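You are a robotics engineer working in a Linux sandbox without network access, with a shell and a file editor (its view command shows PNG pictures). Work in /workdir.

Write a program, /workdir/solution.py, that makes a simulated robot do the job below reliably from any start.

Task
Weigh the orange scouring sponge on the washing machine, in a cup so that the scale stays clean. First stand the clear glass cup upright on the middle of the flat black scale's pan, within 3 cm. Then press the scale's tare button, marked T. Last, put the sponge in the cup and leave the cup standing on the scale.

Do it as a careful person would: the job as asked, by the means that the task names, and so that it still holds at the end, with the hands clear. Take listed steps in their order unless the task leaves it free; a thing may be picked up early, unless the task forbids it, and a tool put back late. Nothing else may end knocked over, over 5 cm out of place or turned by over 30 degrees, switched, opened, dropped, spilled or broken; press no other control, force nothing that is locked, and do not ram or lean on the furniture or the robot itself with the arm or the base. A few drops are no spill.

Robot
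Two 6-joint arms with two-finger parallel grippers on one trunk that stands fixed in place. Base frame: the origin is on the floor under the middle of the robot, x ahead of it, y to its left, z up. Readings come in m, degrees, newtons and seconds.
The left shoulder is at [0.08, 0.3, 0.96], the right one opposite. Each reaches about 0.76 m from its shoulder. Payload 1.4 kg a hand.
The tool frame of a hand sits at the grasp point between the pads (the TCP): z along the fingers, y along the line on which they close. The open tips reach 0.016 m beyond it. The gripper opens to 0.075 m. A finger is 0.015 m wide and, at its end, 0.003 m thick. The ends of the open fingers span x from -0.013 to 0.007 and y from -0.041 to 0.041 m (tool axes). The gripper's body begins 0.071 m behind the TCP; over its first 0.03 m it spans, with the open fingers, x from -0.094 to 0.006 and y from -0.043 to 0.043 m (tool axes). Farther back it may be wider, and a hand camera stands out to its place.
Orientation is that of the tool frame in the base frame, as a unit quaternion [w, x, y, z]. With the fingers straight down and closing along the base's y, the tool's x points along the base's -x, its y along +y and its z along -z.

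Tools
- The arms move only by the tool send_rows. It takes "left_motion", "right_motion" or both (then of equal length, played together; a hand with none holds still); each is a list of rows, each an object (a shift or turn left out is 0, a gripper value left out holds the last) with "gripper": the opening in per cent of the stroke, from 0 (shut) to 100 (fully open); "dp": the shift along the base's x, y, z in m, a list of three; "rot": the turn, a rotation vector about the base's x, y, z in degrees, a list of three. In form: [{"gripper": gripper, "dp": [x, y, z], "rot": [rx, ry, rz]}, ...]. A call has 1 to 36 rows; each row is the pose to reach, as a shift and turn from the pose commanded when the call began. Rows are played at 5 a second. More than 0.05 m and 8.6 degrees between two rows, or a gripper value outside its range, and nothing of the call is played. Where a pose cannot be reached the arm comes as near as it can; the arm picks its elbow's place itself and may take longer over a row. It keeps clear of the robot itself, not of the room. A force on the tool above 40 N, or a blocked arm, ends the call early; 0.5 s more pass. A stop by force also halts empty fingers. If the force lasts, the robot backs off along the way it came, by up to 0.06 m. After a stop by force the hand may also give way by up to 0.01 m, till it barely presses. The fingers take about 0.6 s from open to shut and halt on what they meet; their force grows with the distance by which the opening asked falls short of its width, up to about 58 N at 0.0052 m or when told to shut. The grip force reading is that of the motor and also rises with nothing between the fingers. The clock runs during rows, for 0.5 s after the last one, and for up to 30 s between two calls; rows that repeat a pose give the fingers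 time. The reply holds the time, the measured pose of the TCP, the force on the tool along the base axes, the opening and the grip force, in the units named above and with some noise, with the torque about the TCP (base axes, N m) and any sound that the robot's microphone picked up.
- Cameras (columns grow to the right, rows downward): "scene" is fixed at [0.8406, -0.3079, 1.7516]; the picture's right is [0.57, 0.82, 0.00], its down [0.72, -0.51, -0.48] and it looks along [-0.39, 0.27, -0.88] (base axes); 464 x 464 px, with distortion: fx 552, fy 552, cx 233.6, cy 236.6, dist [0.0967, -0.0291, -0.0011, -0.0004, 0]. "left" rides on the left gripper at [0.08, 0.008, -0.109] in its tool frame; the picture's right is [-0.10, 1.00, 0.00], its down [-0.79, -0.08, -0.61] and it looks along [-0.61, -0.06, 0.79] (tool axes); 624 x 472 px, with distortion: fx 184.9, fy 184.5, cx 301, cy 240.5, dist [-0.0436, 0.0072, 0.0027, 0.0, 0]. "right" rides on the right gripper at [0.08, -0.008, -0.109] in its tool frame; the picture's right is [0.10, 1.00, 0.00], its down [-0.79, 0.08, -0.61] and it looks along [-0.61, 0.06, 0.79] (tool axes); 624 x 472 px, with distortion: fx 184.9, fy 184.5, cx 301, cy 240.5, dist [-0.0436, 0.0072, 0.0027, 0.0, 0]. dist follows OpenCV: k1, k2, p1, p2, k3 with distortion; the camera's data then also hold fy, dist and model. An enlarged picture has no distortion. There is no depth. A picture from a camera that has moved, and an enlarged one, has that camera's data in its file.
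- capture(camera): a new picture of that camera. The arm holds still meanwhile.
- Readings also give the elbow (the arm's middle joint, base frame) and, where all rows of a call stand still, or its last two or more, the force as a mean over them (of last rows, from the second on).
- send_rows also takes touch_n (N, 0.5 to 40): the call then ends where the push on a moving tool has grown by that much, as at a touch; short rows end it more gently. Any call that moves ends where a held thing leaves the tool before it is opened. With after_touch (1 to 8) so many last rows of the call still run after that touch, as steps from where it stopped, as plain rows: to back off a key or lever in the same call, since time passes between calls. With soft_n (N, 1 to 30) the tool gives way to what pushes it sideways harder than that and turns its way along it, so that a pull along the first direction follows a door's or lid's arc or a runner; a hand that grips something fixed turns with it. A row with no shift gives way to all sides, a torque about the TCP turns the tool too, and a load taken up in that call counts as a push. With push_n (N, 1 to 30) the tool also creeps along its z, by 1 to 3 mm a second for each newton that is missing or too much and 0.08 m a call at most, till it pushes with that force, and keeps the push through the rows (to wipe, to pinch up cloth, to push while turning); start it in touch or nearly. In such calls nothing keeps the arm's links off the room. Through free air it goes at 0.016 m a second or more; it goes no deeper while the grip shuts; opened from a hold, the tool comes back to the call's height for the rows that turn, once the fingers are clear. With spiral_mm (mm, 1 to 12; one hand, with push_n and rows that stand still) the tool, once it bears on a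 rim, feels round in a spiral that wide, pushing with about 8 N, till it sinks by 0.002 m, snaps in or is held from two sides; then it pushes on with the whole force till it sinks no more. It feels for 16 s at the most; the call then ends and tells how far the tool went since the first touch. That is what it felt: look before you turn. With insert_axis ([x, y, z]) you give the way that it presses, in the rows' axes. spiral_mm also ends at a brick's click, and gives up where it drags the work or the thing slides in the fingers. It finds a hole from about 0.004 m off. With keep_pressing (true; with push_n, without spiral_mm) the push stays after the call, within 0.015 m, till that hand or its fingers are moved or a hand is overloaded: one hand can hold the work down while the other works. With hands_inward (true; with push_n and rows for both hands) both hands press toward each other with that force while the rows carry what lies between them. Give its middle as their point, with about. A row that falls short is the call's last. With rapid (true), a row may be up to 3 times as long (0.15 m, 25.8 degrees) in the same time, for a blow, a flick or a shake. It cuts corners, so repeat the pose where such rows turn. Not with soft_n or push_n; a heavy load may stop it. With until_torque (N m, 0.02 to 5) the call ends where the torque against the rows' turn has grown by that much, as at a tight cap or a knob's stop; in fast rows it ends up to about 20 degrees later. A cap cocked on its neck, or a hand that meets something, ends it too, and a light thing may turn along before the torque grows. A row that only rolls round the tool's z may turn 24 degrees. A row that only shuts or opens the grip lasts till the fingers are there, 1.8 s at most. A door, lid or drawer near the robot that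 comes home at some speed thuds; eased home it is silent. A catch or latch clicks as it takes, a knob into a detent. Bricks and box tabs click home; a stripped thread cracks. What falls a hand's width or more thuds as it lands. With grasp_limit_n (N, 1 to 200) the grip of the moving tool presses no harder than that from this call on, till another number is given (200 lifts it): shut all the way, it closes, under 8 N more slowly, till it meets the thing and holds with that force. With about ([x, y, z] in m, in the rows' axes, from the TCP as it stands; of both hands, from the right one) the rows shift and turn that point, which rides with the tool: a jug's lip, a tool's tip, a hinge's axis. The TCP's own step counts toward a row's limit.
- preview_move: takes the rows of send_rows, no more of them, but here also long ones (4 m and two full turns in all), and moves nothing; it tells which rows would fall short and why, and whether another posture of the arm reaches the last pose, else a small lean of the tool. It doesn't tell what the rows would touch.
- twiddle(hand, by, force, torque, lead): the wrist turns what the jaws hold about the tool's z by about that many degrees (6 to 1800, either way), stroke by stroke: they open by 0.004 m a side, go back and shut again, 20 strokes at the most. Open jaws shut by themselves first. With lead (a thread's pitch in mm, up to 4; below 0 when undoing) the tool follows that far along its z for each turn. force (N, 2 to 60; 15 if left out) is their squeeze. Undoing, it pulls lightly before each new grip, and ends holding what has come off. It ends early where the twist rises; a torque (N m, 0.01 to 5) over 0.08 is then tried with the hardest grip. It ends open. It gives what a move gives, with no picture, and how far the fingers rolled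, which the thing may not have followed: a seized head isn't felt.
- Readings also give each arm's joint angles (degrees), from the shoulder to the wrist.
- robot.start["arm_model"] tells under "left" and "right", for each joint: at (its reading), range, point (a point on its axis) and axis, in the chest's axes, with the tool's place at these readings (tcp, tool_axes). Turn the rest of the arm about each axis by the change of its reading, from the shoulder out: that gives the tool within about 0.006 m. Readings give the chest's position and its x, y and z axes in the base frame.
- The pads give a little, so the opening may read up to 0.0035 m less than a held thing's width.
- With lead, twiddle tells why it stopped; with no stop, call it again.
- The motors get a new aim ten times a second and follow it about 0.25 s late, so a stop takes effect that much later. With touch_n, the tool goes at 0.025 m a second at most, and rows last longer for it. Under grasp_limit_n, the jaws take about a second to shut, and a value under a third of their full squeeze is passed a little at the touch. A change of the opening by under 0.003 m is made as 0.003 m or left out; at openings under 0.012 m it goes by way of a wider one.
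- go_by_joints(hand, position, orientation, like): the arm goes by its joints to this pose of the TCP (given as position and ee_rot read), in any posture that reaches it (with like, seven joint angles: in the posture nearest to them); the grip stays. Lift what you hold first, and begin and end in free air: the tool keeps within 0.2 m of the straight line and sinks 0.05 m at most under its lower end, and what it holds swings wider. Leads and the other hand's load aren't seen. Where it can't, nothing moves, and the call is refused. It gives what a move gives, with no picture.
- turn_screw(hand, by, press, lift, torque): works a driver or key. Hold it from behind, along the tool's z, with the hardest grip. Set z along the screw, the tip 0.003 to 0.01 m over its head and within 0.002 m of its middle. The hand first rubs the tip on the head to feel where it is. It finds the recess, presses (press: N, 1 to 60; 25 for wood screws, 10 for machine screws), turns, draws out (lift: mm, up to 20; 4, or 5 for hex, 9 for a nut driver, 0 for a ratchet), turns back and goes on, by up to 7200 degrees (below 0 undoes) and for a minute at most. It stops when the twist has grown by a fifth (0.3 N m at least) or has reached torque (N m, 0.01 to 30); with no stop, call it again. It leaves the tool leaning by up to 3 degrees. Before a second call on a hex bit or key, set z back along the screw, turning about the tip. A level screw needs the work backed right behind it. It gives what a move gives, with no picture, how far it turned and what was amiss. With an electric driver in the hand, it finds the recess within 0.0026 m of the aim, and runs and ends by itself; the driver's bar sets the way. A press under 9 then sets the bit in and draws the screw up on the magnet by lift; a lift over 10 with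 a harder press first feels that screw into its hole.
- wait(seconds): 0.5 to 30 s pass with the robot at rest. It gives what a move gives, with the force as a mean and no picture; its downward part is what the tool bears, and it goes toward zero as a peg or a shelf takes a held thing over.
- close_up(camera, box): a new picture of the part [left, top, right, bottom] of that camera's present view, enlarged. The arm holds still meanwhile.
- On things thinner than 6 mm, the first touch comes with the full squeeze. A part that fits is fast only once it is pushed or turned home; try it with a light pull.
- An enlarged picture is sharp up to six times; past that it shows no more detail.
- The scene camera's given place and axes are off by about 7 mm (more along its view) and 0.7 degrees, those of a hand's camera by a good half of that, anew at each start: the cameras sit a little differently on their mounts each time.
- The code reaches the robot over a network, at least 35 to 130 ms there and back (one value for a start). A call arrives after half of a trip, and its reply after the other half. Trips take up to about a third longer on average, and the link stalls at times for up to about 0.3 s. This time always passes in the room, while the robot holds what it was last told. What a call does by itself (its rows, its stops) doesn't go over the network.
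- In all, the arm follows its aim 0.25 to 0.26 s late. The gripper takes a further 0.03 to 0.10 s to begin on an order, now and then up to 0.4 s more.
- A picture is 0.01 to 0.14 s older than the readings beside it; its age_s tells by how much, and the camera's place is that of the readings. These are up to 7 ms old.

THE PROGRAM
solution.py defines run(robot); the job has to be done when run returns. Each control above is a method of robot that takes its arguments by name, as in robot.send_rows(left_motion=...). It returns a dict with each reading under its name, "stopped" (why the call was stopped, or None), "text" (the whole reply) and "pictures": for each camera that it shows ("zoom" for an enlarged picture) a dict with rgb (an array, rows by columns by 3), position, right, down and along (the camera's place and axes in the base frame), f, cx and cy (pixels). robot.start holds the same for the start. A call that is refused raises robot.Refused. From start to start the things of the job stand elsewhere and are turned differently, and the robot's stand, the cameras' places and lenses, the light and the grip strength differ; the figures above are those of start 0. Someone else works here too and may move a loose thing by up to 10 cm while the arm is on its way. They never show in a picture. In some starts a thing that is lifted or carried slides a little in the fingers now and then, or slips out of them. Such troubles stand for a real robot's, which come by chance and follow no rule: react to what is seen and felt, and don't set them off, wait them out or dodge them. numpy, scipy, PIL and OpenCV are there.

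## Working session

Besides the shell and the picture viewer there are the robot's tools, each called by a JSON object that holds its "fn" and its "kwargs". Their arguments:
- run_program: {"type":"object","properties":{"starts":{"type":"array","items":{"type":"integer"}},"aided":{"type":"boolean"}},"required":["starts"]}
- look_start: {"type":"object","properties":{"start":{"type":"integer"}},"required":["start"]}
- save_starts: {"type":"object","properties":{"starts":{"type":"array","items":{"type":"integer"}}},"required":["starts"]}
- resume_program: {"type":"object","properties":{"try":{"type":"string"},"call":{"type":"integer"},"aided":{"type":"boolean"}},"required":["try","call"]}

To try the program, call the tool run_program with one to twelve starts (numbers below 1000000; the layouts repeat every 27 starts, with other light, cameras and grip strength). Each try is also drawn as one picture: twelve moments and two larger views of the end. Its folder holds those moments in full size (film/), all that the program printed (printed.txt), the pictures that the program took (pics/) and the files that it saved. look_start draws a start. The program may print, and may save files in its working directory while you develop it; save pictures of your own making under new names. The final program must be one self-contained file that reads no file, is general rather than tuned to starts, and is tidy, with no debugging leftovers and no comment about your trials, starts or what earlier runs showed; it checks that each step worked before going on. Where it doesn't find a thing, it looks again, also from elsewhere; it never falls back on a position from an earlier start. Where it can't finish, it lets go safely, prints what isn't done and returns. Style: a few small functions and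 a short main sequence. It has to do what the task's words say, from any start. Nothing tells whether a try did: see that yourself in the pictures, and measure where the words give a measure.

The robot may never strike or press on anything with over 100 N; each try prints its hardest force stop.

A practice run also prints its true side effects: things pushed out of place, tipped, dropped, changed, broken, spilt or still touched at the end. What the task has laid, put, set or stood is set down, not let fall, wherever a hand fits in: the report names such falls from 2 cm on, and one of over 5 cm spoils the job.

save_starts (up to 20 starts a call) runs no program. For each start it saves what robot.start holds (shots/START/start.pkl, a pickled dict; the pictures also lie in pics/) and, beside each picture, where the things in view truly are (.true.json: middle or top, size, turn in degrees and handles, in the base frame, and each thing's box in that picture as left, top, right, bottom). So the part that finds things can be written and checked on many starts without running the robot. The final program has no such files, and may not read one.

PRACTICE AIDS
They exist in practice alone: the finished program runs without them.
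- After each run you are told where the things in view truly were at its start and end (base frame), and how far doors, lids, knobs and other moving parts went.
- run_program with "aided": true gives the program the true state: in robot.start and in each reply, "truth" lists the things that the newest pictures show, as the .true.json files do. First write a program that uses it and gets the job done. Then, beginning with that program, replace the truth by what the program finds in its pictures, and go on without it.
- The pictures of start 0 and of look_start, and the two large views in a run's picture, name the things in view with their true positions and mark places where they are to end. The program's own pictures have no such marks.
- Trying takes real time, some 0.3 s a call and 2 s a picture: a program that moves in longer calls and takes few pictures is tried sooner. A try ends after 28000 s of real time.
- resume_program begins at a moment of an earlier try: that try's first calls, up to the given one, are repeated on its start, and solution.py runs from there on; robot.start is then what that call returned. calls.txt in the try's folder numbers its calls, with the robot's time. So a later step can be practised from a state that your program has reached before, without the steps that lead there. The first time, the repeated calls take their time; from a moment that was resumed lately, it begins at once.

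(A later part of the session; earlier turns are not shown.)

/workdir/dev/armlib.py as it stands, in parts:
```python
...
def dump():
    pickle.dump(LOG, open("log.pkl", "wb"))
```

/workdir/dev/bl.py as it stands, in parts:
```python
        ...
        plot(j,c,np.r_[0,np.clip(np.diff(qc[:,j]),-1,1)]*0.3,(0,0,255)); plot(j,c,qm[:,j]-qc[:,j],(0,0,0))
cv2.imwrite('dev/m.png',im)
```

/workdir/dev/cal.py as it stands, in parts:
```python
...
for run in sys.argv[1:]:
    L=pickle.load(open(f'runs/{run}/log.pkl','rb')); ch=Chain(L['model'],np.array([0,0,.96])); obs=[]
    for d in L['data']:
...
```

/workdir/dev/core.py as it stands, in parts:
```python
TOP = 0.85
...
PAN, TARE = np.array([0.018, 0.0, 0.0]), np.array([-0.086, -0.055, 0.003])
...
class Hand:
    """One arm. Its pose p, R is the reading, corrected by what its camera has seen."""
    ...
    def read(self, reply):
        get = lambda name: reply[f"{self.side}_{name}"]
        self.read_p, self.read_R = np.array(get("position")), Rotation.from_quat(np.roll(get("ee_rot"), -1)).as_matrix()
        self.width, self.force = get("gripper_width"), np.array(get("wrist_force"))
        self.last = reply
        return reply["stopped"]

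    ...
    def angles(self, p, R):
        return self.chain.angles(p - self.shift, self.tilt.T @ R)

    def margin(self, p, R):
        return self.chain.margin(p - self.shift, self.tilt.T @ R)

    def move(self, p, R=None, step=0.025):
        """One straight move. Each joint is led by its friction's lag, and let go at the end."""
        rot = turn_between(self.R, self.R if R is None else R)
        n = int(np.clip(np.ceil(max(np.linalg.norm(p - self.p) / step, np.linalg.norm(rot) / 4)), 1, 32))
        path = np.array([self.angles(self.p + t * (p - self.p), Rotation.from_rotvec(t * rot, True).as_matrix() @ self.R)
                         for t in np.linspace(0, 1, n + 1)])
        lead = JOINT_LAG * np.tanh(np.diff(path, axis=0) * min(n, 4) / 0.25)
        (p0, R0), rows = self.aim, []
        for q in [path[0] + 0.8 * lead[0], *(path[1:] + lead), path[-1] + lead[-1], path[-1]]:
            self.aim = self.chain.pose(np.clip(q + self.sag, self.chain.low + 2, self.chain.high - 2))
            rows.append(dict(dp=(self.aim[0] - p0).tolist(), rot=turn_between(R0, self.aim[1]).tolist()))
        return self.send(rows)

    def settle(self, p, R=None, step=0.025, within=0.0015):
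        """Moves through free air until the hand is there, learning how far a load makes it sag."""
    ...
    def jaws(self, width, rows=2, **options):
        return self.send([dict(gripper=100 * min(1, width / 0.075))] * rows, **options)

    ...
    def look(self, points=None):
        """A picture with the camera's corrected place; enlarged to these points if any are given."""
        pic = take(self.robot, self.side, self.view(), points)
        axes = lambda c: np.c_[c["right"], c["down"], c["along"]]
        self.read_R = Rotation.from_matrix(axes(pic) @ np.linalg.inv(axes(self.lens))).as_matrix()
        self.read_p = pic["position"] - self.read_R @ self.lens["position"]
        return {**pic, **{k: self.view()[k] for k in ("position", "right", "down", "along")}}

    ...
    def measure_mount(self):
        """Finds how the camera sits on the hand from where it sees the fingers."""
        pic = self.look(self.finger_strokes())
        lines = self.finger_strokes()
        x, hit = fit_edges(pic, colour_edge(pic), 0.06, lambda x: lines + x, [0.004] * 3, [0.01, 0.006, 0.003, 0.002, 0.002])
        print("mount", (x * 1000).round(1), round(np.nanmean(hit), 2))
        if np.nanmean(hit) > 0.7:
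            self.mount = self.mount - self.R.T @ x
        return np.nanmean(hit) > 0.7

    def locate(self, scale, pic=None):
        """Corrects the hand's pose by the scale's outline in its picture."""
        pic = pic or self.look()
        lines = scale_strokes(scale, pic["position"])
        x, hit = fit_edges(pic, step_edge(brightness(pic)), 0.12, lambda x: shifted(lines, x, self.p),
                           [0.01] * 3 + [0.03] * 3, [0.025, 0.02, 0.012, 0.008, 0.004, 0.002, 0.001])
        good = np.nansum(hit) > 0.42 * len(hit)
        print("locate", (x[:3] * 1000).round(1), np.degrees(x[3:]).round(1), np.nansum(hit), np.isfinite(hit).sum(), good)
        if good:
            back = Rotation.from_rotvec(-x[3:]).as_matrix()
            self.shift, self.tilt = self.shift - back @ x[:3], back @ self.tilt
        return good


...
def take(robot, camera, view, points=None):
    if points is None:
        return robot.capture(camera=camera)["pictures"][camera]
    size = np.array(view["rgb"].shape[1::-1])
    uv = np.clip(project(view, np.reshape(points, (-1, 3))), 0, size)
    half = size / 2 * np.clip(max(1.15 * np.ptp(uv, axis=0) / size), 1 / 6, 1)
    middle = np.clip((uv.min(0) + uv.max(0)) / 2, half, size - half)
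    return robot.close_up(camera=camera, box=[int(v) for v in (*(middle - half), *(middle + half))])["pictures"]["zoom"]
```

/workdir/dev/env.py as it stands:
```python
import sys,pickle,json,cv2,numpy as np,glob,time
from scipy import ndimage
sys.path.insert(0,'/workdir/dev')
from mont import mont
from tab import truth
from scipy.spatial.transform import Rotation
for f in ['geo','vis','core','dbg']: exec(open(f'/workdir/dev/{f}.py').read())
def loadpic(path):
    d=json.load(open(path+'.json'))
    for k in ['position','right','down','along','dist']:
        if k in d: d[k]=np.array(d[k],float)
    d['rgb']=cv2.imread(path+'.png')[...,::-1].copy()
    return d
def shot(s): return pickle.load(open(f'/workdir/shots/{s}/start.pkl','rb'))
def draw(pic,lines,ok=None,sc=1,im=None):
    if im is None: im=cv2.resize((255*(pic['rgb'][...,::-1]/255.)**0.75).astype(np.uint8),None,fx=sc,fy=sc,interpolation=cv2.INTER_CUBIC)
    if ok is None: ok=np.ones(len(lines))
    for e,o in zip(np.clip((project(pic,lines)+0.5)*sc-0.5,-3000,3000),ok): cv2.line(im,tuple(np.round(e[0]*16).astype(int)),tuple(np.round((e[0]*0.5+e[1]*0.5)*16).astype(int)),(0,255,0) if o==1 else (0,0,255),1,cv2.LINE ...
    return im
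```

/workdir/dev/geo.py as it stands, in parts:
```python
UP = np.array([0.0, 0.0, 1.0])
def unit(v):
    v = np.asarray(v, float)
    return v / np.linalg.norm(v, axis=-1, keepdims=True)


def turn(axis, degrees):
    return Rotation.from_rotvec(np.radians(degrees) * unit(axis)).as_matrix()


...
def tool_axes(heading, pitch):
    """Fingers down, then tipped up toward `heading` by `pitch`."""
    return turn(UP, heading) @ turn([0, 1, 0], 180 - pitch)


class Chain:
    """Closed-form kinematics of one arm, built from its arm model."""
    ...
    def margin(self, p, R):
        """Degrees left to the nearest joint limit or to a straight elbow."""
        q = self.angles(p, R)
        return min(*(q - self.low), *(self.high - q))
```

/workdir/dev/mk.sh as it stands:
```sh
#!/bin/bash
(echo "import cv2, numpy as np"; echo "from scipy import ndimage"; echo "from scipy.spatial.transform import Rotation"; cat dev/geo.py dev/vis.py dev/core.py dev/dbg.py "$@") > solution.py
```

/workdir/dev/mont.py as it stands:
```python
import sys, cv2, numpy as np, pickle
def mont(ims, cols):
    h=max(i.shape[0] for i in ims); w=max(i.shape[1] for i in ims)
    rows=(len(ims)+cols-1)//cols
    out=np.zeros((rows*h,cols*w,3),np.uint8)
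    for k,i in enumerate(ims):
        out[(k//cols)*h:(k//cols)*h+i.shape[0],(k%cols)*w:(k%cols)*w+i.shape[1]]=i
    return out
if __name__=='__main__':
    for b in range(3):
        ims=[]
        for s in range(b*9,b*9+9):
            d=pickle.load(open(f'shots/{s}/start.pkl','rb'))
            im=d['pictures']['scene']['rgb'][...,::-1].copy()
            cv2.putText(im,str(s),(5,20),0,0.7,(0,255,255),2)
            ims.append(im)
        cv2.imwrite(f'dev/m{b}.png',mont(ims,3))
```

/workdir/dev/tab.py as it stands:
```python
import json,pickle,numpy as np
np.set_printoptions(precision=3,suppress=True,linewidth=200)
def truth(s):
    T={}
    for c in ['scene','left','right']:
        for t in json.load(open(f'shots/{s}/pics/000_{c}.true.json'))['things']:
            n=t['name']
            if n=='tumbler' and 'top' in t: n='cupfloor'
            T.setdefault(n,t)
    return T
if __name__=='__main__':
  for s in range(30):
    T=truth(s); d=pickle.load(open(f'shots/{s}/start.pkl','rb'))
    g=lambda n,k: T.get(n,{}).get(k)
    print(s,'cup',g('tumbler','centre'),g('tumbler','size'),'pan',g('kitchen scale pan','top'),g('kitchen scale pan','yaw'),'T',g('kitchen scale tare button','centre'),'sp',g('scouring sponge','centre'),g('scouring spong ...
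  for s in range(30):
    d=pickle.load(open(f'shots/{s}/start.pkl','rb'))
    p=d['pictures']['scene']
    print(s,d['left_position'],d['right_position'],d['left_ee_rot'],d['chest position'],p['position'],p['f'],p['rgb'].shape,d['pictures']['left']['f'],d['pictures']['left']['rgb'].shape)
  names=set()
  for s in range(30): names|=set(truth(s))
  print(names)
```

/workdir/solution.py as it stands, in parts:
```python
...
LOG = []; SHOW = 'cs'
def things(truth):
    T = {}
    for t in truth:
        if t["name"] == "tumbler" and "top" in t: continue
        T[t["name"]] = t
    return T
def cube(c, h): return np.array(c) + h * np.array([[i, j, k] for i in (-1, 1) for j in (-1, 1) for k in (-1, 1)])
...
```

View /workdir/runs/013_start18/film.png

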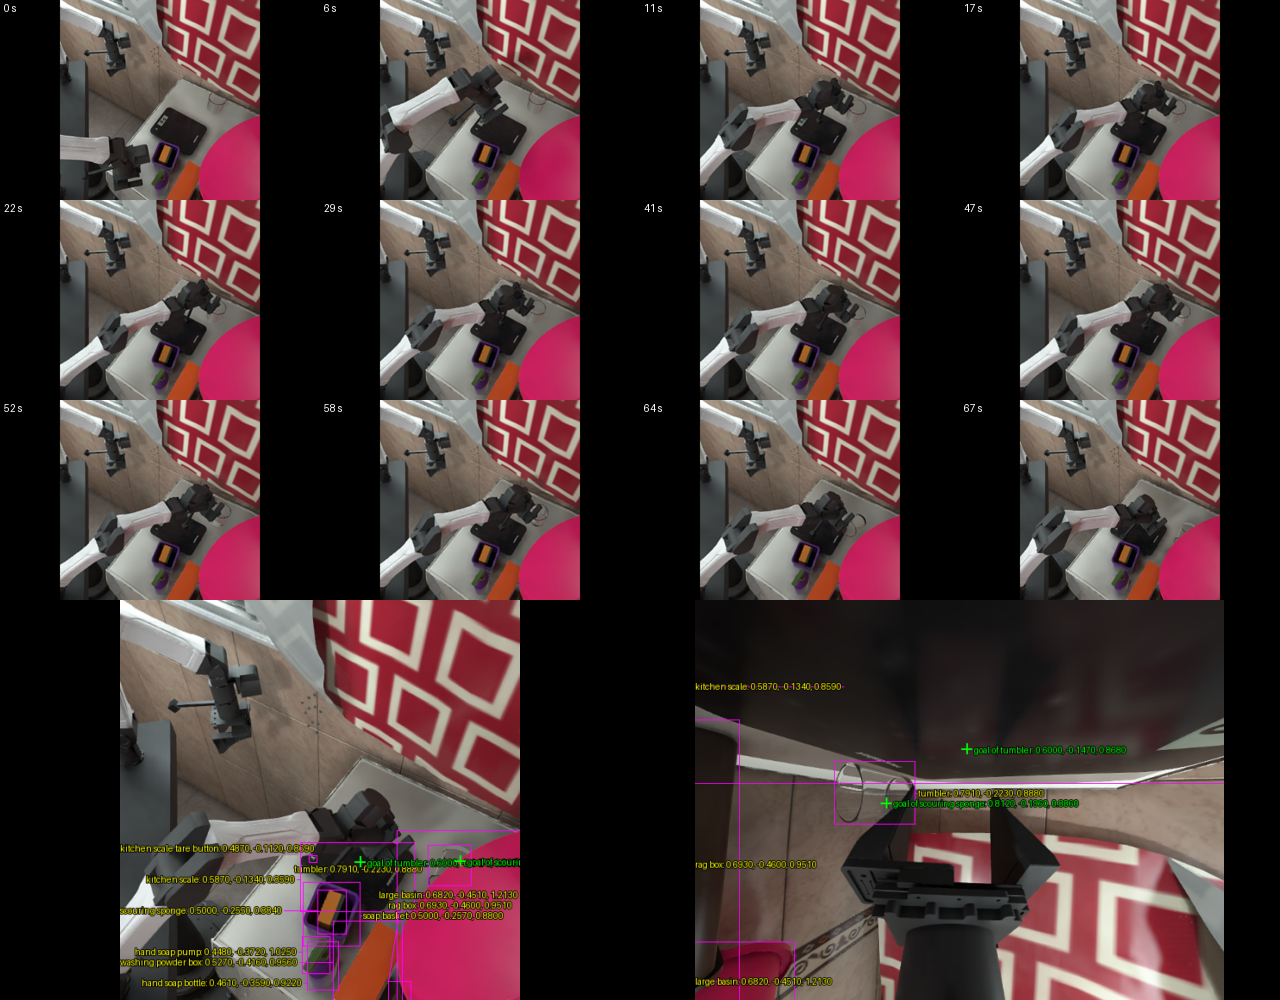

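```bash
cd /workdir
python3 - <<'E'
s=open('dev/geo.py').read()
s=s.replace('''        """Degrees left to the nearest joint limit or to a straight elbow."""
        q = self.angles(p, R)
        return min(*(q - self.low), *(self.high - q))''','''        """Degrees left to the nearest joint limit; the elbow's way to straight counts for less."""
        q = self.angles(p, R)
        return min(*(q - self.low), *(self.high - q), 0.4 * q[2])''')
open('dev/geo.py','w').write(s)
s=open('dev/core.py').read()
s=s.replace('''    def move(self, p, R=None''','''    def bearing(self, p):
        return np.degrees(np.arctan2(*(p - self.shift - self.chain.base)[1::-1]))

    def move(self, p, R=None''')
s=s.replace('''        return robot.capture(camera=camera)["pictures"][camera]''','''        return keep(robot.capture(camera=camera))["pictures"][camera]''')
s=s.replace('''return robot.close_up(camera=camera, box=[int(v) for v in (*(middle - half), *(middle + half))])["pictures"]["zoom"]''','''return keep(robot.close_up(camera=camera, box=[int(v) for v in (*(middle - half), *(middle + half))]))["pictures"]["zoom"]''')
s=s.replace('''        print("mount", (x * 1000).round(1), round(np.nanmean(hit), 2))\n''','')
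s=s.replace('''        print("locate", (x[:3] * 1000).round(1), np.degrees(x[3:]).round(1), np.nansum(hit), np.isfinite(hit).sum(), good)\n''','')
open('dev/core.py','w').write(s)
E
cat > dev/hook.py <<'E'
TRUE = {}
def keep(reply):
    TRUE.update(things(reply.get("truth", []))); return reply
mm = lambda v: ",".join(str(int(round(1000 * a))) for a in np.atleast_1d(v))
def log(tag, pic, hand=None, **more):
    LOG.append(dict(tag=tag, pic=pic, truth=dict(TRUE), **(dict(p=hand.p, R=hand.R, width=hand.width) if hand else {}), **more))
    pickle.dump(LOG, open("log.pkl", "wb"))
def see_scale(robot):
    keep(robot.start); pic = take(robot, "scene", None); log("scale", pic)
    sc = TRUE["kitchen scale"]
    scale = np.r_[sc["centre"][:2], 0.868], turn(UP, sc["yaw"] + 90)
    log("scale2", take(robot, "scene", pic, cube(scale[0] + scale[1] @ [0, 0.04, 0], 0.2) * [1, 1, 0] + [0, 0, 0.9]))
    return scale
def see_cup(hand, near, tag):
    pic = hand.look(cube(near + [0, 0, 0.045], 0.075)); log(tag, pic, hand)
    c = TRUE["tumbler"]
    if c["tilt"] > 2: print("cup tilt", c["tilt"])
    return np.array(c["centre"]) - [0, 0, 0.046]
def see_sponge(hand, near, tag):
    pic = hand.look(cube(near, 0.055)); log(tag, pic, hand)
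    s = TRUE["scouring sponge"]
    return np.r_[s["centre"][:2], s["top_z"]], TRUE["soap basket"]["yaw"] + 90
def scene(hand, tag, c, half=0.06):
    log(tag, take(hand.robot, "scene", hand.robot.start["pictures"]["scene"], cube(c, half)), hand)
E
cat > dev/task.py <<'E'
CUP_HEIGHT, CUP_RADIUS = 0.092, 0.039
TIP = np.array([0.007, 0.0, 0.015])
CAMERA = np.array([0.088, 0.0, -0.12])
OPEN = 0.075


def ahead(heading, forward, left=0.0, up=0.0):
    return turn(UP, heading) @ [forward, left, up]


def least_pitch(hand, poses, first, last, room=7):
    """The most upright pitch at which the arm reaches all of poses(pitch), or None."""
    return next((pitch for pitch in range(first, last + 1) if all(hand.margin(*pose) > room for pose in poses(pitch))), None)


def pinch_pose(edge, heading, pitch, depth):
    """Fingers reaching `depth` below a point on a thing's top edge, with what they cover centred on it."""
    R, slope = tool_axes(heading, pitch), np.radians(pitch)
    return edge + ahead(heading, (depth * np.tan(slope) - 0.014 * np.cos(slope)) / 2, 0, -depth) - R @ TIP, R


def raised(hand, pose, height):
    """The pose higher up and a little nearer to the shoulder."""
    return pose[0] + ahead(hand.bearing(pose[0]), -0.25 * height, 0, height), pose[1]


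def rim_pose(hand, foot, pitch):
    heading = hand.bearing(foot)
    return pinch_pose(foot + ahead(heading, 0, -CUP_RADIUS, CUP_HEIGHT), heading, pitch, 0.018)


def view_pose(hand, point):
    """A pose well above the things, from which the camera looks down at a point."""
    heading = hand.bearing(point)
    for back in np.arange(0.03, 0.3, 0.01):
        pose = lambda pitch: [(np.r_[point[:2], 1.03] + ahead(heading, -back), tool_axes(heading, pitch))]
        pitch = least_pitch(hand, pose, 20, 45)
        if pitch:
            return pose(pitch)[0]


def draw_nearer(hand, scale, cup):
    """Draws a cup that is too far for a grip on its rim toward the robot, between the fingertips."""
    heading = hand.bearing(cup)

    def pose(pitch):
        R = tool_axes(heading, pitch)
        return np.r_[cup[:2], max(TOP + 0.077, TOP + 0.036 - (R @ CAMERA)[2])] + ahead(heading, -0.0265), R
    pitch = least_pitch(hand, lambda pitch: [pose(pitch)], 60, 75, room=3) or 76
    p, R = pose(pitch)
    hand.jaws(OPEN)
    hand.move(p + ahead(heading, -0.05, 0, 0.04), R)
    hand.settle(p + ahead(heading, -0.02), R)
    now = see_cup(hand, cup, "far")
    if np.linalg.norm(now - cup) < 0.012:
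        hand.settle(p + (now - cup) * [1, 1, 0], R, step=0.005)
        hand.jaws(0.069, 3, grasp_limit_n=3)
        hand.jaws(0.069, 2, grasp_limit_n=10)
        print("drag", pitch, hand.width)
        hand.move(hand.p + ahead(heading, -0.045, 0, 0.001), R, step=0.004)
        hand.jaws(OPEN, 3)
    hand.move(hand.p + ahead(heading, -0.035, 0, 0.04))


def carry_cup(hand, scale, cup, pitch):
    pan = scale[0] + scale[1] @ PAN
    hand.jaws(0.036, 3)
    hand.settle(*raised(hand, rim_pose(hand, cup, pitch), 0.04), within=0.003)
    now = see_cup(hand, cup, "pre")
    if np.linalg.norm(now - cup) > 0.012:
        return
    grip = rim_pose(hand, now, pitch)
    hand.move(*grip, step=0.008)
    hand.jaws(0, 5, grasp_limit_n=25)
    print("rim", pitch, "err", mm(hand.p - grip[0]), "w", hand.width)
    hand.settle(*raised(hand, grip, 0.035), step=0.01, within=0.004)
    see_cup(hand, now + [0, 0, 0.035], "lifted"); print(" lifted", mm(TRUE["tumbler"]["centre"]), TRUE["tumbler"]["tilt"], "sag", hand.sag.round(1))
    p, R = rim_pose(hand, pan, pitch)
    hand.settle(p + 0.015 * UP, R, step=0.012, within=0.003)
    see_cup(hand, pan, "overpan"); print(" over", mm(TRUE["tumbler"]["centre"] - pan), TRUE["tumbler"]["tilt"], "w", hand.width)
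    hand.sag = np.zeros(6)
    hand.move(p - 0.002 * UP, R, step=0.004)
    see_cup(hand, pan, "down"); print(" down", mm(TRUE["tumbler"]["centre"] - pan), TRUE["tumbler"]["tilt"], mm(hand.p - p))
    hand.jaws(0.03, 3)
    hand.move(*raised(hand, (hand.p, R), 0.045), step=0.012)


def stand_cup(hand, scale, cup):
    pan = scale[0] + scale[1] @ PAN
    for _ in range(6):
        hand.move(*view_pose(hand, cup))
        hand.locate(scale)
        cup = see_cup(hand, cup, "view")
        if np.linalg.norm(cup - pan) < 0.014:
            return cup
        poses = lambda pitch: [raised(hand, rim_pose(hand, foot, pitch), height) for foot in (cup, pan) for height in (0, 0.04)]
        pitch = least_pitch(hand, poses, 25, 67, room=5)
        if pitch is None:
            draw_nearer(hand, scale, cup)
        else:
            carry_cup(hand, scale, cup, pitch)
        cup = np.array(TRUE["tumbler"]["centre"]) - [0, 0, 0.046]


def press_tare(hand, scale):
    button = scale[0] + scale[1] @ TARE
    pose = lambda pitch, height: (button + height * UP - tool_axes(hand.bearing(button), pitch) @ TIP, tool_axes(hand.bearing(button), pitch))
    pitch = least_pitch(hand, lambda pitch: [pose(pitch, 0), pose(pitch, 0.12)], 30, 55)
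    hand.move(*pose(pitch, 0.12))
    hand.jaws(0, 3, grasp_limit_n=10)
    hand.move(*pose(pitch, 0.06))
    print("tare", pitch, hand.locate(scale))
    for depth in (0.008, 0.016, 0.026):
        hand.settle(*pose(pitch, 0.008), step=0.015)
        hand.move(*pose(pitch, -depth), step=0.004)
        print(" press", mm(hand.p - pose(pitch, 0)[0]), hand.force, {k: v for k, v in hand.last.items() if "click" in str(v) and k != "text"}, "click" in hand.last["text"])
        if "click" in hand.last["text"]:
            break
    log("tare", hand.look(cube(button, 0.03)), hand)
    hand.move(*pose(pitch, 0.02), step=0.01)
    hand.move(*pose(pitch, 0.12))


def put_sponge(hand, scale, cup, top, heading):
    hand.jaws(OPEN, 3)
    hand.move(*view_pose(hand, top))
    top, heading = see_sponge(hand, top, "sview")
    rim, out = cup + CUP_HEIGHT * UP, hand.bearing(cup)
    poses = lambda pitch: [pinch_pose(top, heading, pitch, 0.016), pinch_pose(top + 0.07 * UP, heading, pitch, 0.016),
                           pinch_pose(rim + 0.085 * UP, out, pitch, 0.016)]
    pitch = least_pitch(hand, poses, 30, 70, room=5)
    hand.move(*pinch_pose(top + 0.07 * UP, heading, pitch, 0.016))
    hand.settle(*pinch_pose(top + 0.03 * UP, heading, pitch, 0.016))
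    top, heading = see_sponge(hand, top, "spre")
    hand.jaws(0.072)
    hand.settle(*pinch_pose(top + 0.02 * UP, heading, pitch, 0.016), step=0.01)
    p, R = pinch_pose(top, heading, pitch, 0.016)
    hand.move(p + 0.007 * UP, R, step=0.005); e1 = hand.p - p
    hand.jaws(0.063, grasp_limit_n=200)
    hand.move(p, R, step=0.003); e2 = hand.p - p
    see_sponge(hand, top, "sdown")
    for _ in range(3):
        if not hand.jaws(0.04, 3):
            break
    print("sponge", pitch, mm(e1), mm(e2), "w", hand.width, hand.last[hand.side + "_grasp_force"], "bk", mm(TRUE["soap basket"]["centre"]))
    for _ in range(3):
        if not hand.move(p + 0.07 * UP, R, step=0.012):
            break
    p, R = pinch_pose(rim + 0.085 * UP, out, pitch, 0.016)
    hand.move(np.r_[(0.75 * hand.p + 0.25 * p)[:2], p[2]], R, step=0.015)
    hand.settle(p, R, step=0.015)
    see_cup(hand, cup + [0, 0, 0.06], "held"); s = TRUE["scouring sponge"]; A = turn(UP, out)
    scene(hand, "held", rim + 0.03 * UP)
    print(" held", mm(A.T @ (s["centre"] - rim)), "top", mm(s["top_z"] - rim[2]), [mm(A.T @ (c - rim)) for c in np.array(s["corners"])])
    hand.settle(p - 0.018 * UP, R, step=0.01)
    see_cup(hand, cup + [0, 0, 0.06], "held2")
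    hand.move(p - 0.066 * UP, R, step=0.004)
    see_cup(hand, cup + [0, 0, 0.03], "in"); scene(hand, "in", rim)
    print(" in", mm(A.T @ (TRUE["scouring sponge"]["centre"] - rim)), "cup", mm(TRUE["tumbler"]["centre"] - cup))
    hand.jaws(OPEN, 3)
    hand.move(*raised(hand, (hand.p, R), 0.04), step=0.012)
    hand.jaws(0.012, 3)
    cup = see_cup(hand, cup + [0, 0, 0.03], "left"); rim = cup + CUP_HEIGHT * UP
    print(" left", mm(A.T @ (TRUE["scouring sponge"]["centre"] - rim)))
    pitch = least_pitch(hand, lambda pitch: [pinch_pose(rim + 0.05 * UP, out, pitch, 0.0)], 20, 60)
    hand.move(*pinch_pose(rim + 0.03 * UP, out, pitch, 0.0))
    hand.move(*pinch_pose(rim, out, pitch, 0.016), step=0.005)
    hand.move(*pinch_pose(rim + 0.04 * UP, out, pitch, 0.0), step=0.012)
    hand.move(*view_pose(hand, cup))
    cup = see_cup(hand, cup, "end"); scene(hand, "end", rim - 0.03 * UP)
    print(" end", mm(A.T @ (TRUE["scouring sponge"]["centre"] - cup - CUP_HEIGHT * UP)), "cup-pan", mm(cup - scale[0] - scale[1] @ PAN))


def run(robot):
    hands = [Hand(robot, side) for side in ("left", "right")]
    for hand in hands:
        hand.move(hand.chain.base + [0.2, 0, 0.04], tool_axes(0, 15))
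    scale = see_scale(robot)
    hand = min(hands, key=lambda hand: np.linalg.norm(hand.p - scale[0]))
    hand.move(*view_pose(hand, scale[0] - scale[1] @ PAN))
    print("mount", hand.measure_mount(), hand.locate(scale))
    log("survey", hand.look(), hand)
    cup = stand_cup(hand, scale, np.array(TRUE["tumbler"]["centre"]) - [0, 0, 0.046])
    press_tare(hand, scale)
    put_sponge(hand, scale, cup, np.array(TRUE["scouring sponge"]["centre"]) + [0, 0, 0.03], 0)
    hand.move(hand.chain.base + [0.2, 0, 0.06], tool_axes(0, 20))
    scene(hand, "final", cup + 0.05 * UP, 0.12)
E
bash dev/mk.sh dev/hook.py dev/task.py && python3 -c "import ast;ast.parse(open('solution.py').read())"
```

```text
(no output)
```

{"fn": "run_program", "kwargs": {"starts": [1,5,13], "aided": true}}

```text
start 1: the program crashed; ended at 68 s after 49 calls; force stops 0; side effects: none; picture: runs/014_start1/film.png
truly, at the start (base frame, m): tumbler middle [0.722, 0.351, 0.896], turned 111.0 degrees; kitchen scale pan top [0.678, 0.17, 0.868], turned -90.0 degrees; kitchen scale tare button middle [0.574, 0.115, 0.869], slid to -0.0 (shut 0.0, open 0.002); scouring sponge middle [0.684, 0.023, 0.884]; tumbler top [0.722, 0.351, 0.862], turned 111.0 degrees; detergent drawer middle [0.557, 0.353, 0.767], slid to -0.0 (shut 0.0, open 0.13); washing machine programme dial middle [0.499, 0.155, 0.768], turned to 0.0 degrees (shut 0.0, open 300.0); washing machine start button middle [0.503, -0.095, 0.776], slid to -0.0 (shut 0.0, open 0.004); kitchen scale middle [0.66, 0.17, 0.859], turned -90.0 degrees; soap basket middle [0.685, 0.022, 0.88], turned -78.0 degrees; hand soap bottle middle [0.73, -0.078, 0.922], turned -90.0 degrees; hand soap pump middle [0.73, -0.096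, 1.025], slid to -0.0 (shut 0.0, open 0.013)
truly, at the end (base frame, m): tumbler middle [0.679, 0.159, 0.914], turned 82.0 degrees; kitchen scale pan top [0.678, 0.17, 0.868], turned -90.0 degrees; kitchen scale tare button middle [0.574, 0.115, 0.869], slid to -0.0 (shut 0.0, open 0.002); scouring sponge middle [0.684, 0.023, 0.884]; tumbler top [0.679, 0.159, 0.88], turned 82.0 degrees; soap basket middle [0.685, 0.022, 0.88], turned -78.0 degrees; kitchen scale middle [0.66, 0.17, 0.859], turned -90.0 degrees; hand soap pump middle [0.73, -0.096, 1.025], slid to -0.0 (shut 0.0, open 0.013); hand soap bottle middle [0.73, -0.078, 0.922], turned -90.0 degrees; washing powder box middle [0.817, -0.072, 0.956], turned -90.0 degrees; washing machine programme dial middle [0.499, 0.155, 0.768], turned to 0.0 degrees (shut 0.0, open 300.0); washing machine start button middle [0.503, -0.095, 0.776], slid to -0.0 (shut 0.0, open 0.004); detergent drawer middle [0.557, 0.353, 0.767], slid to -0.0 (shut 0.0, open 0.13); rag box middle [0.965, 0.015, 0.951], turned -90.0 degrees; large basin middle [0.951, 0.014, 1.213], turned -90.0 degrees
truly, parts that move: kitchen scale tare button slides from 0 (shut) to 2 (open) mm: -0 at the start, -0 to 1.4 on the way, -0 at the end; detergent drawer slides from 0 (shut) to 130 (open) mm: -0 at the start, -0 to -0 on the way, -0 at the end; washing machine programme dial turns from 0 (shut) to 300 (open) degrees: 0 at the start, 0 to 0 on the way, 0 at the end; washing machine start button slides from 0 (shut) to 4 (open) mm: -0 at the start, -0 to -0 on the way, -0 at the end; hand soap pump slides from 0 (shut) to 13 (open) mm: -0 at the start, -0 to -0 on the way, -0 at the end; washing machine door turns from 0 (shut) to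 92 (open) degrees: -0 at the start, -0 to -0 on the way, -0 at the end
mount True False
rim 53 err -2,1,-3 w 0.0048
cup tilt 4
 lifted 724,338,925 4 sag [-0.  -1.  -0.6 -2.2  0.3  0.3]
cup tilt 3
 over 1,-14,64 3 w 0.0048
 down 1,-11,46 1 -1,-1,-8
tare 33 True
 press 0,0,2 [-4.3  1.3  2. ] {'heard': 'click'} True
Traceback (most recent call last):
  File "solution.py", line 526, in run
    put_sponge(hand, scale, cup, np.array(TRUE["scouring sponge"]["centre"]) + [0, 0, 0.03], 0)
    ~~~~~~~~~~^^^^^^^^^^^^^^^^^^^^^^^^^^^^^^^^^^^^^^^^^^^^^^^^^^^^^^^^^^^^^^^^^^^^^^^^^^^^^^^^^
  File "solution.py", line 473, in put_sponge
    hand.move(*pinch_pose(top + 0.07 * UP, heading, pitch, 0.016))
               ~~~~~~~~~~^^^^^^^^^^^^^^^^^^^^^^^^^^^^^^^^^^^^^^^^
  File "solution.py", line 359, in pinch_pose
    R, slope = tool_axes(heading, pitch), np.radians(pitch)
               ~~~~~~~~~^^^^^^^^^^^^^^^^
  File "solution.py", line 23, in tool_axes
    return turn(UP, heading) @ turn([0, 1, 0], 180 - pitch)
                                               ~~~~^~~~~~~
TypeError: unsupported operand type(s) for -: 'int' and 'NoneType'

start 5: the program ran to its end; ended at 148 s after 98 calls; force stops 0; side effects: none; picture: runs/014_start5/film.png
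truly, at the start (base frame, m): tumbler middle [0.686, 0.04, 0.896], turned 69.0 degrees; kitchen scale pan top [0.6, -0.147, 0.868], turned -135.0 degrees; kitchen scale tare button middle [0.487, -0.112, 0.869], slid to -0.0 (shut 0.0, open 0.002); scouring sponge middle [0.5, -0.255, 0.884]; tumbler top [0.686, 0.04, 0.862], turned 69.0 degrees; washing machine start button middle [0.288, -0.211, 0.776], slid to -0.0 (shut 0.0, open 0.004); hand soap bottle middle [0.461, -0.359, 0.922], turned -135.0 degrees; soap basket middle [0.5, -0.257, 0.88], turned -123.0 degrees; hand soap pump middle [0.448, -0.372, 1.025], slid to -0.0 (shut 0.0, open 0.013); washing powder box middle [0.527, -0.416, 0.956], turned -135.0 degrees; kitchen scale middle [0.587, -0.134, 0.859], turned -135.0 degrees; washing machine programme dial middle [0.463, -0.031, 0.768], turned to 0.0 degrees (shut 0.0, open 300.0); rag box middle [0.693, -0.46, 0.951], turned -135.0 degrees; detergent drawer middle [0.644, 0.068, 0.767], slid to -0.0 (shut 0.0, open 0.13)
truly, at the end (base frame, m): tumbler middle [0.604, -0.149, 0.914], turned 51.0 degrees; kitchen scale pan top [0.599, -0.148, 0.868], turned -134.0 degrees; kitchen scale tare button middle [0.486, -0.114, 0.869], slid to -0.0 (shut 0.0, open 0.002); scouring sponge middle [0.504, -0.254, 0.884]; tumbler top [0.604, -0.149, 0.88], turned 51.0 degrees; hand soap pump middle [0.448, -0.372, 1.025], slid to -0.0 (shut 0.0, open 0.013); hand soap bottle middle [0.461, -0.359, 0.922], turned -135.0 degrees; washing machine start button middle [0.288, -0.211, 0.776], slid to -0.0 (shut 0.0, open 0.004); soap basket middle [0.501, -0.255, 0.88], turned -123.0 degrees; washing powder box middle [0.527, -0.416, 0.956], turned -135.0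 degrees; kitchen scale middle [0.586, -0.135, 0.859], turned -134.0 degrees; washing machine programme dial middle [0.463, -0.031, 0.768], turned to 0.0 degrees (shut 0.0, open 300.0)
truly, parts that move: kitchen scale tare button slides from 0 (shut) to 2 (open) mm: -0 at the start, -0 to 2 on the way, -0 at the end; washing machine start button slides from 0 (shut) to 4 (open) mm: -0 at the start, -0 to -0 on the way, -0 at the end; hand soap pump slides from 0 (shut) to 13 (open) mm: -0 at the start, -0 to -0 on the way, -0 at the end; washing machine programme dial turns from 0 (shut) to 300 (open) degrees: 0 at the start, 0 to 0 on the way, 0 at the end; detergent drawer slides from 0 (shut) to 130 (open) mm: -0 at the start, -0 to -0 on the way, -0 at the end; washing machine door turns from 0 (shut) to 92 (open) degrees: -0 at the start, -0 to -0 on the way, -0 at the end
mount True True
drag 60 0.0732
rim 49 err 1,-1,3 w 0.0056
 lifted 617,10,918 2 sag [ 0.  -1.5  0.2 -2.5  0.2  0.2]
cup tilt 3
 over 2,-4,58 3 w 0.0056
 down 4,-2,46 0 0,0,1
tare 30 True
 press 0,0,-1 [3.5 1.7 3.2] {'heard': 'click'} True
sponge 42 1,1,9 5,0,6 w 0.0388 1.5 bk 500,-257,880
 held -124,-76,-76 top -46 ['-134,-112,-58', '-89,-61,-58', '-115,-39,-95', '-159,-90,-93']
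 in -124,-76,-76 cup 0,0,46
 left -124,-76,-76
 end -124,-76,-76 cup-pan 4,-2,0

start 13: the program ran to its end; ended at 116 s after 86 calls; force stops 0; side effects: none; picture: runs/014_start13/film.png
truly, at the start (base frame, m): tumbler middle [0.499, 0.45, 0.896], turned -105.0 degrees; kitchen scale pan top [0.528, 0.27, 0.868], turned -90.0 degrees; kitchen scale tare button middle [0.424, 0.215, 0.869], slid to -0.0 (shut 0.0, open 0.002); scouring sponge middle [0.534, 0.123, 0.884]; kitchen scale middle [0.51, 0.27, 0.859], turned -90.0 degrees; washing machine programme dial middle [0.349, 0.255, 0.768], turned to 0.0 degrees (shut 0.0, open 300.0); detergent drawer middle [0.407, 0.453, 0.767], slid to -0.0 (shut 0.0, open 0.13); soap basket middle [0.535, 0.122, 0.88], turned -78.0 degrees; washing machine start button middle [0.353, 0.005, 0.776], slid to -0.0 (shut 0.0, open 0.004); hand soap bottle middle [0.58, 0.022, 0.922], turned -90.0 degrees; hand soap pump middle [0.58, 0.004, 1.025], slid to -0.0 (shut 0.0, open 0.013); washing powder box middle [0.667, 0.028, 0.956], turned -90.0 degrees; washing machine door middle [0.346, 0.254, 0.455], turned to -0.0 degrees (shut 0.0, open 92.0)
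truly, at the end (base frame, m): tumbler middle [0.526, 0.264, 0.914], turned -131.0 degrees; kitchen scale pan top [0.528, 0.27, 0.868], turned -90.0 degrees; kitchen scale tare button middle [0.424, 0.215, 0.869], slid to -0.0 (shut 0.0, open 0.002); scouring sponge middle [0.538, 0.116, 0.884]; tumbler top [0.526, 0.264, 0.88], turned -131.0 degrees; washing machine programme dial middle [0.349, 0.255, 0.768], turned to 0.0 degrees (shut 0.0, open 300.0); kitchen scale middle [0.51, 0.27, 0.859], turned -90.0 degrees; detergent drawer middle [0.407, 0.453, 0.767], slid to -0.0 (shut 0.0, open 0.13); soap basket middle [0.535, 0.123, 0.88], turned -78.0 degrees; washing machine start button middle [0.353, 0.005, 0.776], slid to -0.0 (shut 0.0, open 0.004); hand soap pump middle [0.58, 0.004, 1.025], slid to -0.0 (shut 0.0, open 0.013); hand soap bottle middle [0.58, 0.022, 0.922], turned -90.0 degrees
truly, parts that move: kitchen scale tare button slides from 0 (shut) to 2 (open) mm: -0 at the start, -0 to 2 on the way, -0 at the end; washing machine programme dial turns from 0 (shut) to 300 (open) degrees: 0 at the start, 0 to 0 on the way, 0 at the end; detergent drawer slides from 0 (shut) to 130 (open) mm: -0 at the start, -0 to -0 on the way, -0 at the end; washing machine start button slides from 0 (shut) to 4 (open) mm: -0 at the start, -0 to -0 on the way, -0 at the end; hand soap pump slides from 0 (shut) to 13 (open) mm: -0 at the start, -0 to -0 on the way, -0 at the end; washing machine door turns from 0 (shut) to 92 (open) degrees: -0 at the start, -0 to -0 on the way, -0 at the end
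mount True True
rim 25 err -2,-1,-4 w 0.0046
 lifted 491,448,933 1 sag [-0.  -0.6 -0.3 -0.6  0.4  0.2]
 over 0,-6,63 1 w 0.0046
 down -2,-6,46 1 -3,0,-4
tare 30 True
 press 0,0,-2 [-3.2  0.3  3.6] {'heard': 'click'} True
sponge 30 1,1,9 4,0,6 w 0.0403 3.0 bk 535,122,880
  stopped: stopped in row 4 (left hand): the held thing left the tool; the commanded pose is now the measured one
 held 22,-147,-76 top -46 ['47,-175,-58', '30,-109,-58', '-3,-119,-95', '15,-183,-93']
 in 22,-147,-76 cup 0,0,46
 left 22,-147,-76
 end 22,-147,-76 cup-pan -2,-6,0
```

```bash
cd /workdir && cat > dev/show.py <<'E'
import sys,pickle,cv2,numpy as np
sys.path.insert(0,'/workdir/dev')
from mont import mont
# usage: show.py tags(comma) cols size RUN...
tags=sys.argv[1].split(','); S=int(sys.argv[3]); ims=[]
for run in sys.argv[4:]:
  for i,l in enumerate(pickle.load(open(f'runs/{run}/log.pkl','rb'))):
    if tags!=['all'] and l['tag'] not in tags: continue
    im=(255*(l['pic']['rgb'][...,::-1]/255.)**0.75).astype(np.uint8)
    h,w=im.shape[:2]; k=S/max(h,w); im=cv2.resize(im,None,fx=k,fy=k,interpolation=cv2.INTER_AREA if k<1 else cv2.INTER_CUBIC)
    im=cv2.resize(im,(S,int(S*0.76))) if h!=w else np.pad(cv2.resize(im,(int(S*0.76),)*2),((0,0),(0,S-int(S*0.76)),(0,0)))
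    cv2.putText(im,f"{run[4:]} {i} {l['tag']}",(4,16),0,0.5,(0,255,255),1); ims.append(im)
cv2.imwrite('dev/m.png',mont(ims,int(sys.argv[2])))
E
python3 dev/show.py sview,spre,sdown 3 560 014_start5 014_start13
```

```text
(no output)
```

View /workdir/dev/m.png

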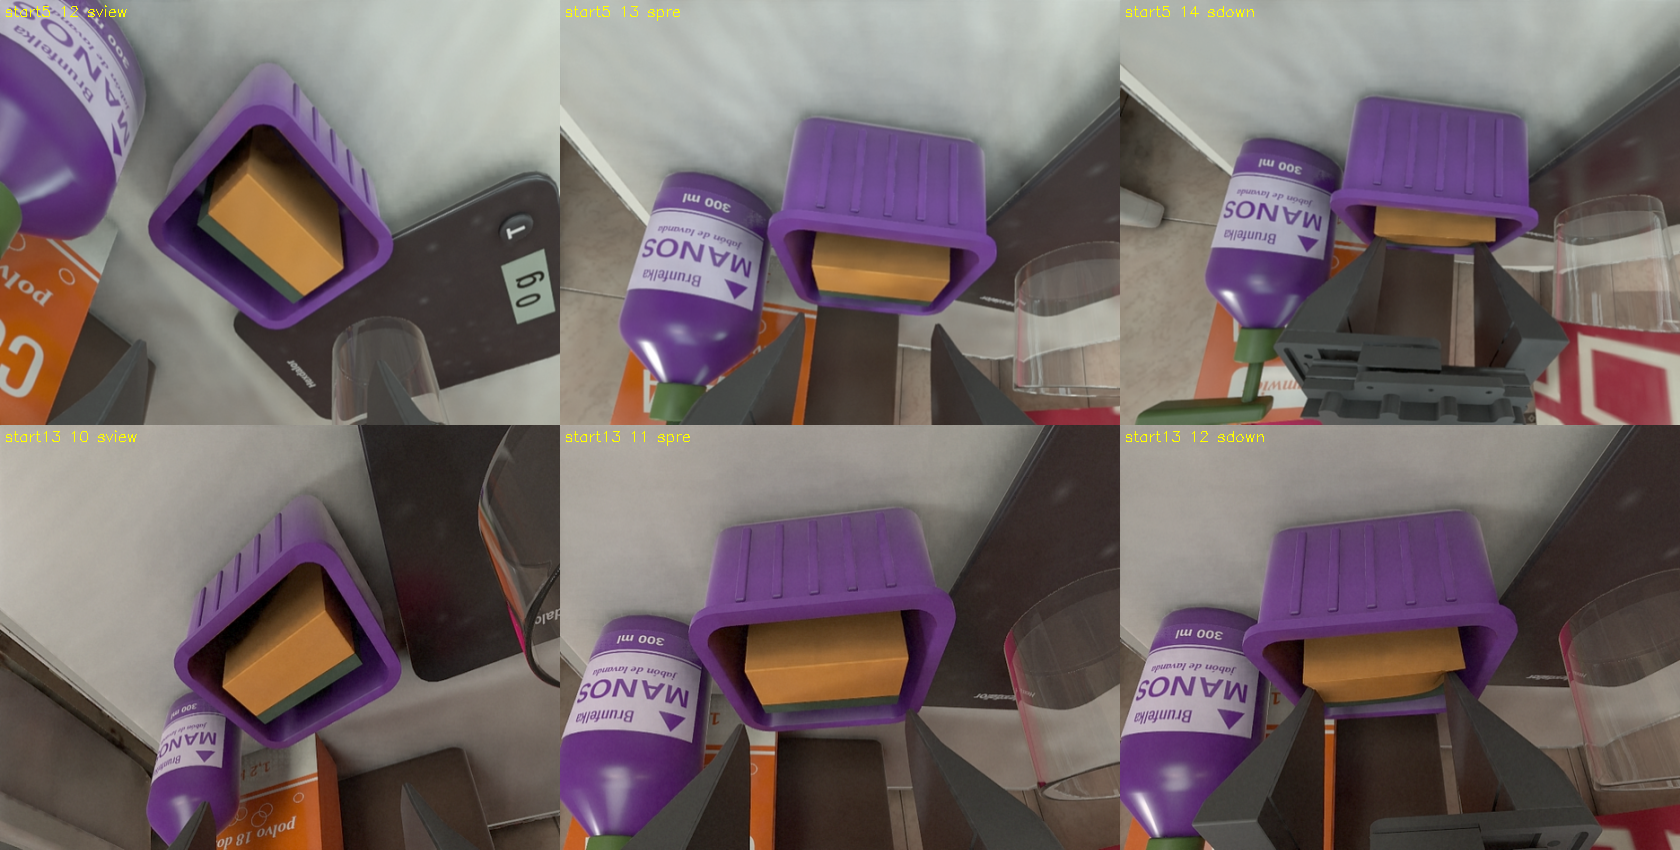

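```bash
cd /workdir
cat > dev/clr.py <<'E'
exec(open('dev/env.py').read()); exec(open('dev/task.py').read())
def handpts(w):
    f=np.array([[.007,.002,.015],[.007,.007,-.013],[.007,.02,-.045],[.0,.025,-.06],[-.04,.008,-.03],[-.09,.008,-.05],[-.09,.025,-.07],[-.045,.025,-.055],[-.02,.003,-.005]])+[0,w/2,0]
    f=np.r_[f,f*[1,-1,1]]
    b=np.array([[x,y,z] for x in(-.094,-.044,.006) for y in(-.048,0,.048) for z in(-.071,-.1)])
    a=np.radians(np.arange(0,360,45)); m=np.array([[-.044+.033*np.cos(t),.033*np.sin(t),z] for t in a for z in(-.13,-.16,-.19)])
    c=np.array([[.088+i*.014,j*.02,-.12+k*.014] for i in(-1,1) for j in(-1,1) for k in(-1,1)]+[[x,0,-.12] for x in(.0,.02,.04,.06)])
    return dict(fin=f,body=b,mot=m,cam=c)
def sdbox(P,c,h,yaw=0):
    d=abs((P-c)@turn(UP,yaw))-h; return np.linalg.norm(np.maximum(d,0),axis=1)+np.minimum(d.max(1),0)
def sdcyl(P,c,r,top):
    d=np.c_[np.linalg.norm(P[:,:2]-c,axis=1)-r,P[:,2]-top]; return np.linalg.norm(np.maximum(d,0),axis=1)+np.minimum(d.max(1),0)
OBS=dict(cup=lambda P:sdcyl(P,[0,0],.04,.96),bottle=lambda P:sdbox(P,[.052,-.248,.92],[.025,.036,.075]),pump=lambda P:sdbox(P,[.052,-.26,1.01],[.013,.027,.025]),
  powder=lambda P:sdbox(P,[.139,-.242,.956],[.0275,.0675,.107]),scale=lambda P:sdbox(P,[-.018,0,.86],[.11,.085,.011]),table=lambda P:P[:,2]-.85)
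for s in (5,21,8,13,10,19,1):
    T=truth(s); d=shot(s); sc=T['kitchen scale']; A=turn(UP,sc['yaw']+90); pan=np.r_[sc['centre'][:2],0]+A@PAN
    side='left' if sc['centre'][1]>0 else 'right'; ch=Chain(d['arm_model'][side],np.array(d['chest position']))
    top=pan+A@[.006,-.147,.914]; rad=np.degrees(np.arctan2(*(top-ch.base)[1::-1])); ax=sc['yaw']+90+12+90; ax=rad+(ax-rad+90)%180-90
    radp=np.degrees(np.arctan2(*(pan-ch.base)[1::-1]))
    pin=[p for p in range(0,80) if ch.margin(*pinch_pose(pan+[0,0,1.04],radp,p,.025))>5]
    print(s,'radial',round(rad),'axis',round(ax),'insert pitch',pin[0],pin[-1])
    for dev in (20,30):
        hd=ax+np.clip(rad-ax,-dev,dev); row=[]
        for p in range(0,75,5):
            P,R=pinch_pose(top,hd,p,.025)
            if min(ch.margin(P,R),ch.margin(P+[0,0,.06]-.015*unit((P-ch.base)*[1,1,0]),R))<5: continue
            best=min((f(((pts@R.T+P)-pan)@A).min(),n,k) for k,pts in handpts(.055).items() for n,f in OBS.items())
            row.append(f"{p}:{best[0]*1000:.0f}{best[1][:2]}-{best[2][:3]}")
        print('   dev',dev,' '.join(row))
E
python3 dev/clr.py; grep -n "" runs/014_start13/calls.txt | sed -n 38,52p;  grep -n "" runs/014_start5/calls.txt | sed -n 54,66p
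```

```text
5 radial 6 axis 57 insert pitch 39 79
   dev 20 10:14bo-cam 15:15bo-cam 20:16bo-cam 25:11bo-bod 30:3bo-bod 35:-3bo-bod 40:-9bo-bod 45:-14bo-bod 50:-16bo-bod 55:-15bo-bod 60:-15bo-bod 65:-15bo-bod 70:-16bo-bod
   dev 30 10:23cu-fin 15:20bo-bod 20:12bo-bod 25:4bo-bod 30:-3bo-bod 35:-5bo-bod 40:-4bo-bod 45:-2bo-bod 50:-2bo-bod 55:-3bo-bod 60:-3bo-bod 65:-6bo-bod 70:-9ta-cam
21 radial 10 axis 57 insert pitch 48 79
   dev 20 15:15bo-cam 20:16bo-cam 25:11bo-bod 30:3bo-bod 35:-3bo-bod 40:-9bo-bod 45:-14bo-bod 50:-16bo-bod 55:-15bo-bod 60:-15bo-bod 65:-15bo-bod 70:-16bo-bod
   dev 30 15:20bo-bod 20:12bo-bod 25:4bo-bod 30:-3bo-bod 35:-5bo-bod 40:-4bo-bod 45:-2bo-bod 50:-2bo-bod 55:-3bo-bod 60:-3bo-bod 65:-6bo-bod 70:-9ta-cam
8 radial -15 axis -78 insert pitch 22 79
   dev 20 20:15bo-bod 25:14cu-cam 30:14cu-cam 35:13cu-cam 40:13cu-cam 45:13cu-cam 50:13cu-cam 55:10sc-cam 60:-4sc-cam 65:-5sc-cam 70:-9ta-cam
   dev 30 15:-2bo-fin 20:3bo-fin 25:7bo-fin 30:12bo-fin 35:19bo-fin 40:27bo-fin 45:24cu-bod 50:19cu-bod 55:10sc-cam 60:-4sc-cam 65:-5sc-cam 70:-9ta-cam
13 radial -20 axis -78 insert pitch 22 79
   dev 20 20:15bo-bod 25:14cu-cam 30:14cu-cam 35:13cu-cam 40:13cu-cam 45:13cu-cam 50:13cu-cam 55:10sc-cam 60:-4sc-cam 65:-5sc-cam 70:-9ta-cam
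   dev 30 20:3bo-fin 25:7bo-fin 30:12bo-fin 35:19bo-fin 40:27bo-fin 45:24cu-bod 50:19cu-bod 55:10sc-cam 60:-4sc-cam 65:-5sc-cam 70:-9ta-cam
10 radial -35 axis -78 insert pitch 27 79
   dev 20 35:13cu-cam 40:13cu-cam 45:13cu-cam 50:13cu-cam 55:10sc-cam 60:-4sc-cam 65:-5sc-cam 70:-9ta-cam
   dev 30 35:19bo-fin 40:27bo-fin 45:24cu-bod 50:19cu-bod 55:10sc-cam 60:-4sc-cam 65:-5sc-cam 70:-9ta-cam
19 radial -22 axis -78 insert pitch 42 79
   dev 20 50:13cu-cam 55:10sc-cam 60:-4sc-cam 65:-5sc-cam 70:-9ta-cam
   dev 30 45:24cu-bod 50:19cu-bod 55:10sc-cam 60:-4sc-cam 65:-5sc-cam 70:-9ta-cam
1 radial -24 axis -78 insert pitch 54 79
   dev 20 65:-5sc-cam 70:-9ta-cam
   dev 30 60:-4sc-cam 65:-5sc-cam 70:-9ta-cam
38:38 50.6 s send_rows
39:39 51.9 s send_rows
40:40 54.1 s send_rows
41:41 54.1 s close_up
42:42 55.9 s send_rows
43:43 57.8 s send_rows
44:44 59.4 s send_rows
45:45 61.7 s send_rows
46:46 61.8 s close_up
47:47 64.7 s send_rows
48:48 66.3 s send_rows
49:49 67.6 s send_rows
50:50 69.0 s send_rows
51:51 70.3 s send_rows
52:52 70.4 s close_up
54:54 80.9 s send_rows
55:55 82.4 s send_rows
56:56 84.5 s send_rows
57:57 84.6 s close_up
58:58 86.5 s send_rows
59:59 88.6 s send_rows
60:60 90.2 s send_rows
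61:61 92.8 s send_rows
62:62 92.9 s close_up
63:63 96.4 s send_rows
64:64 98.0 s send_rows
65:65 99.5 s send_rows
66:66 99.6 s close_up
```

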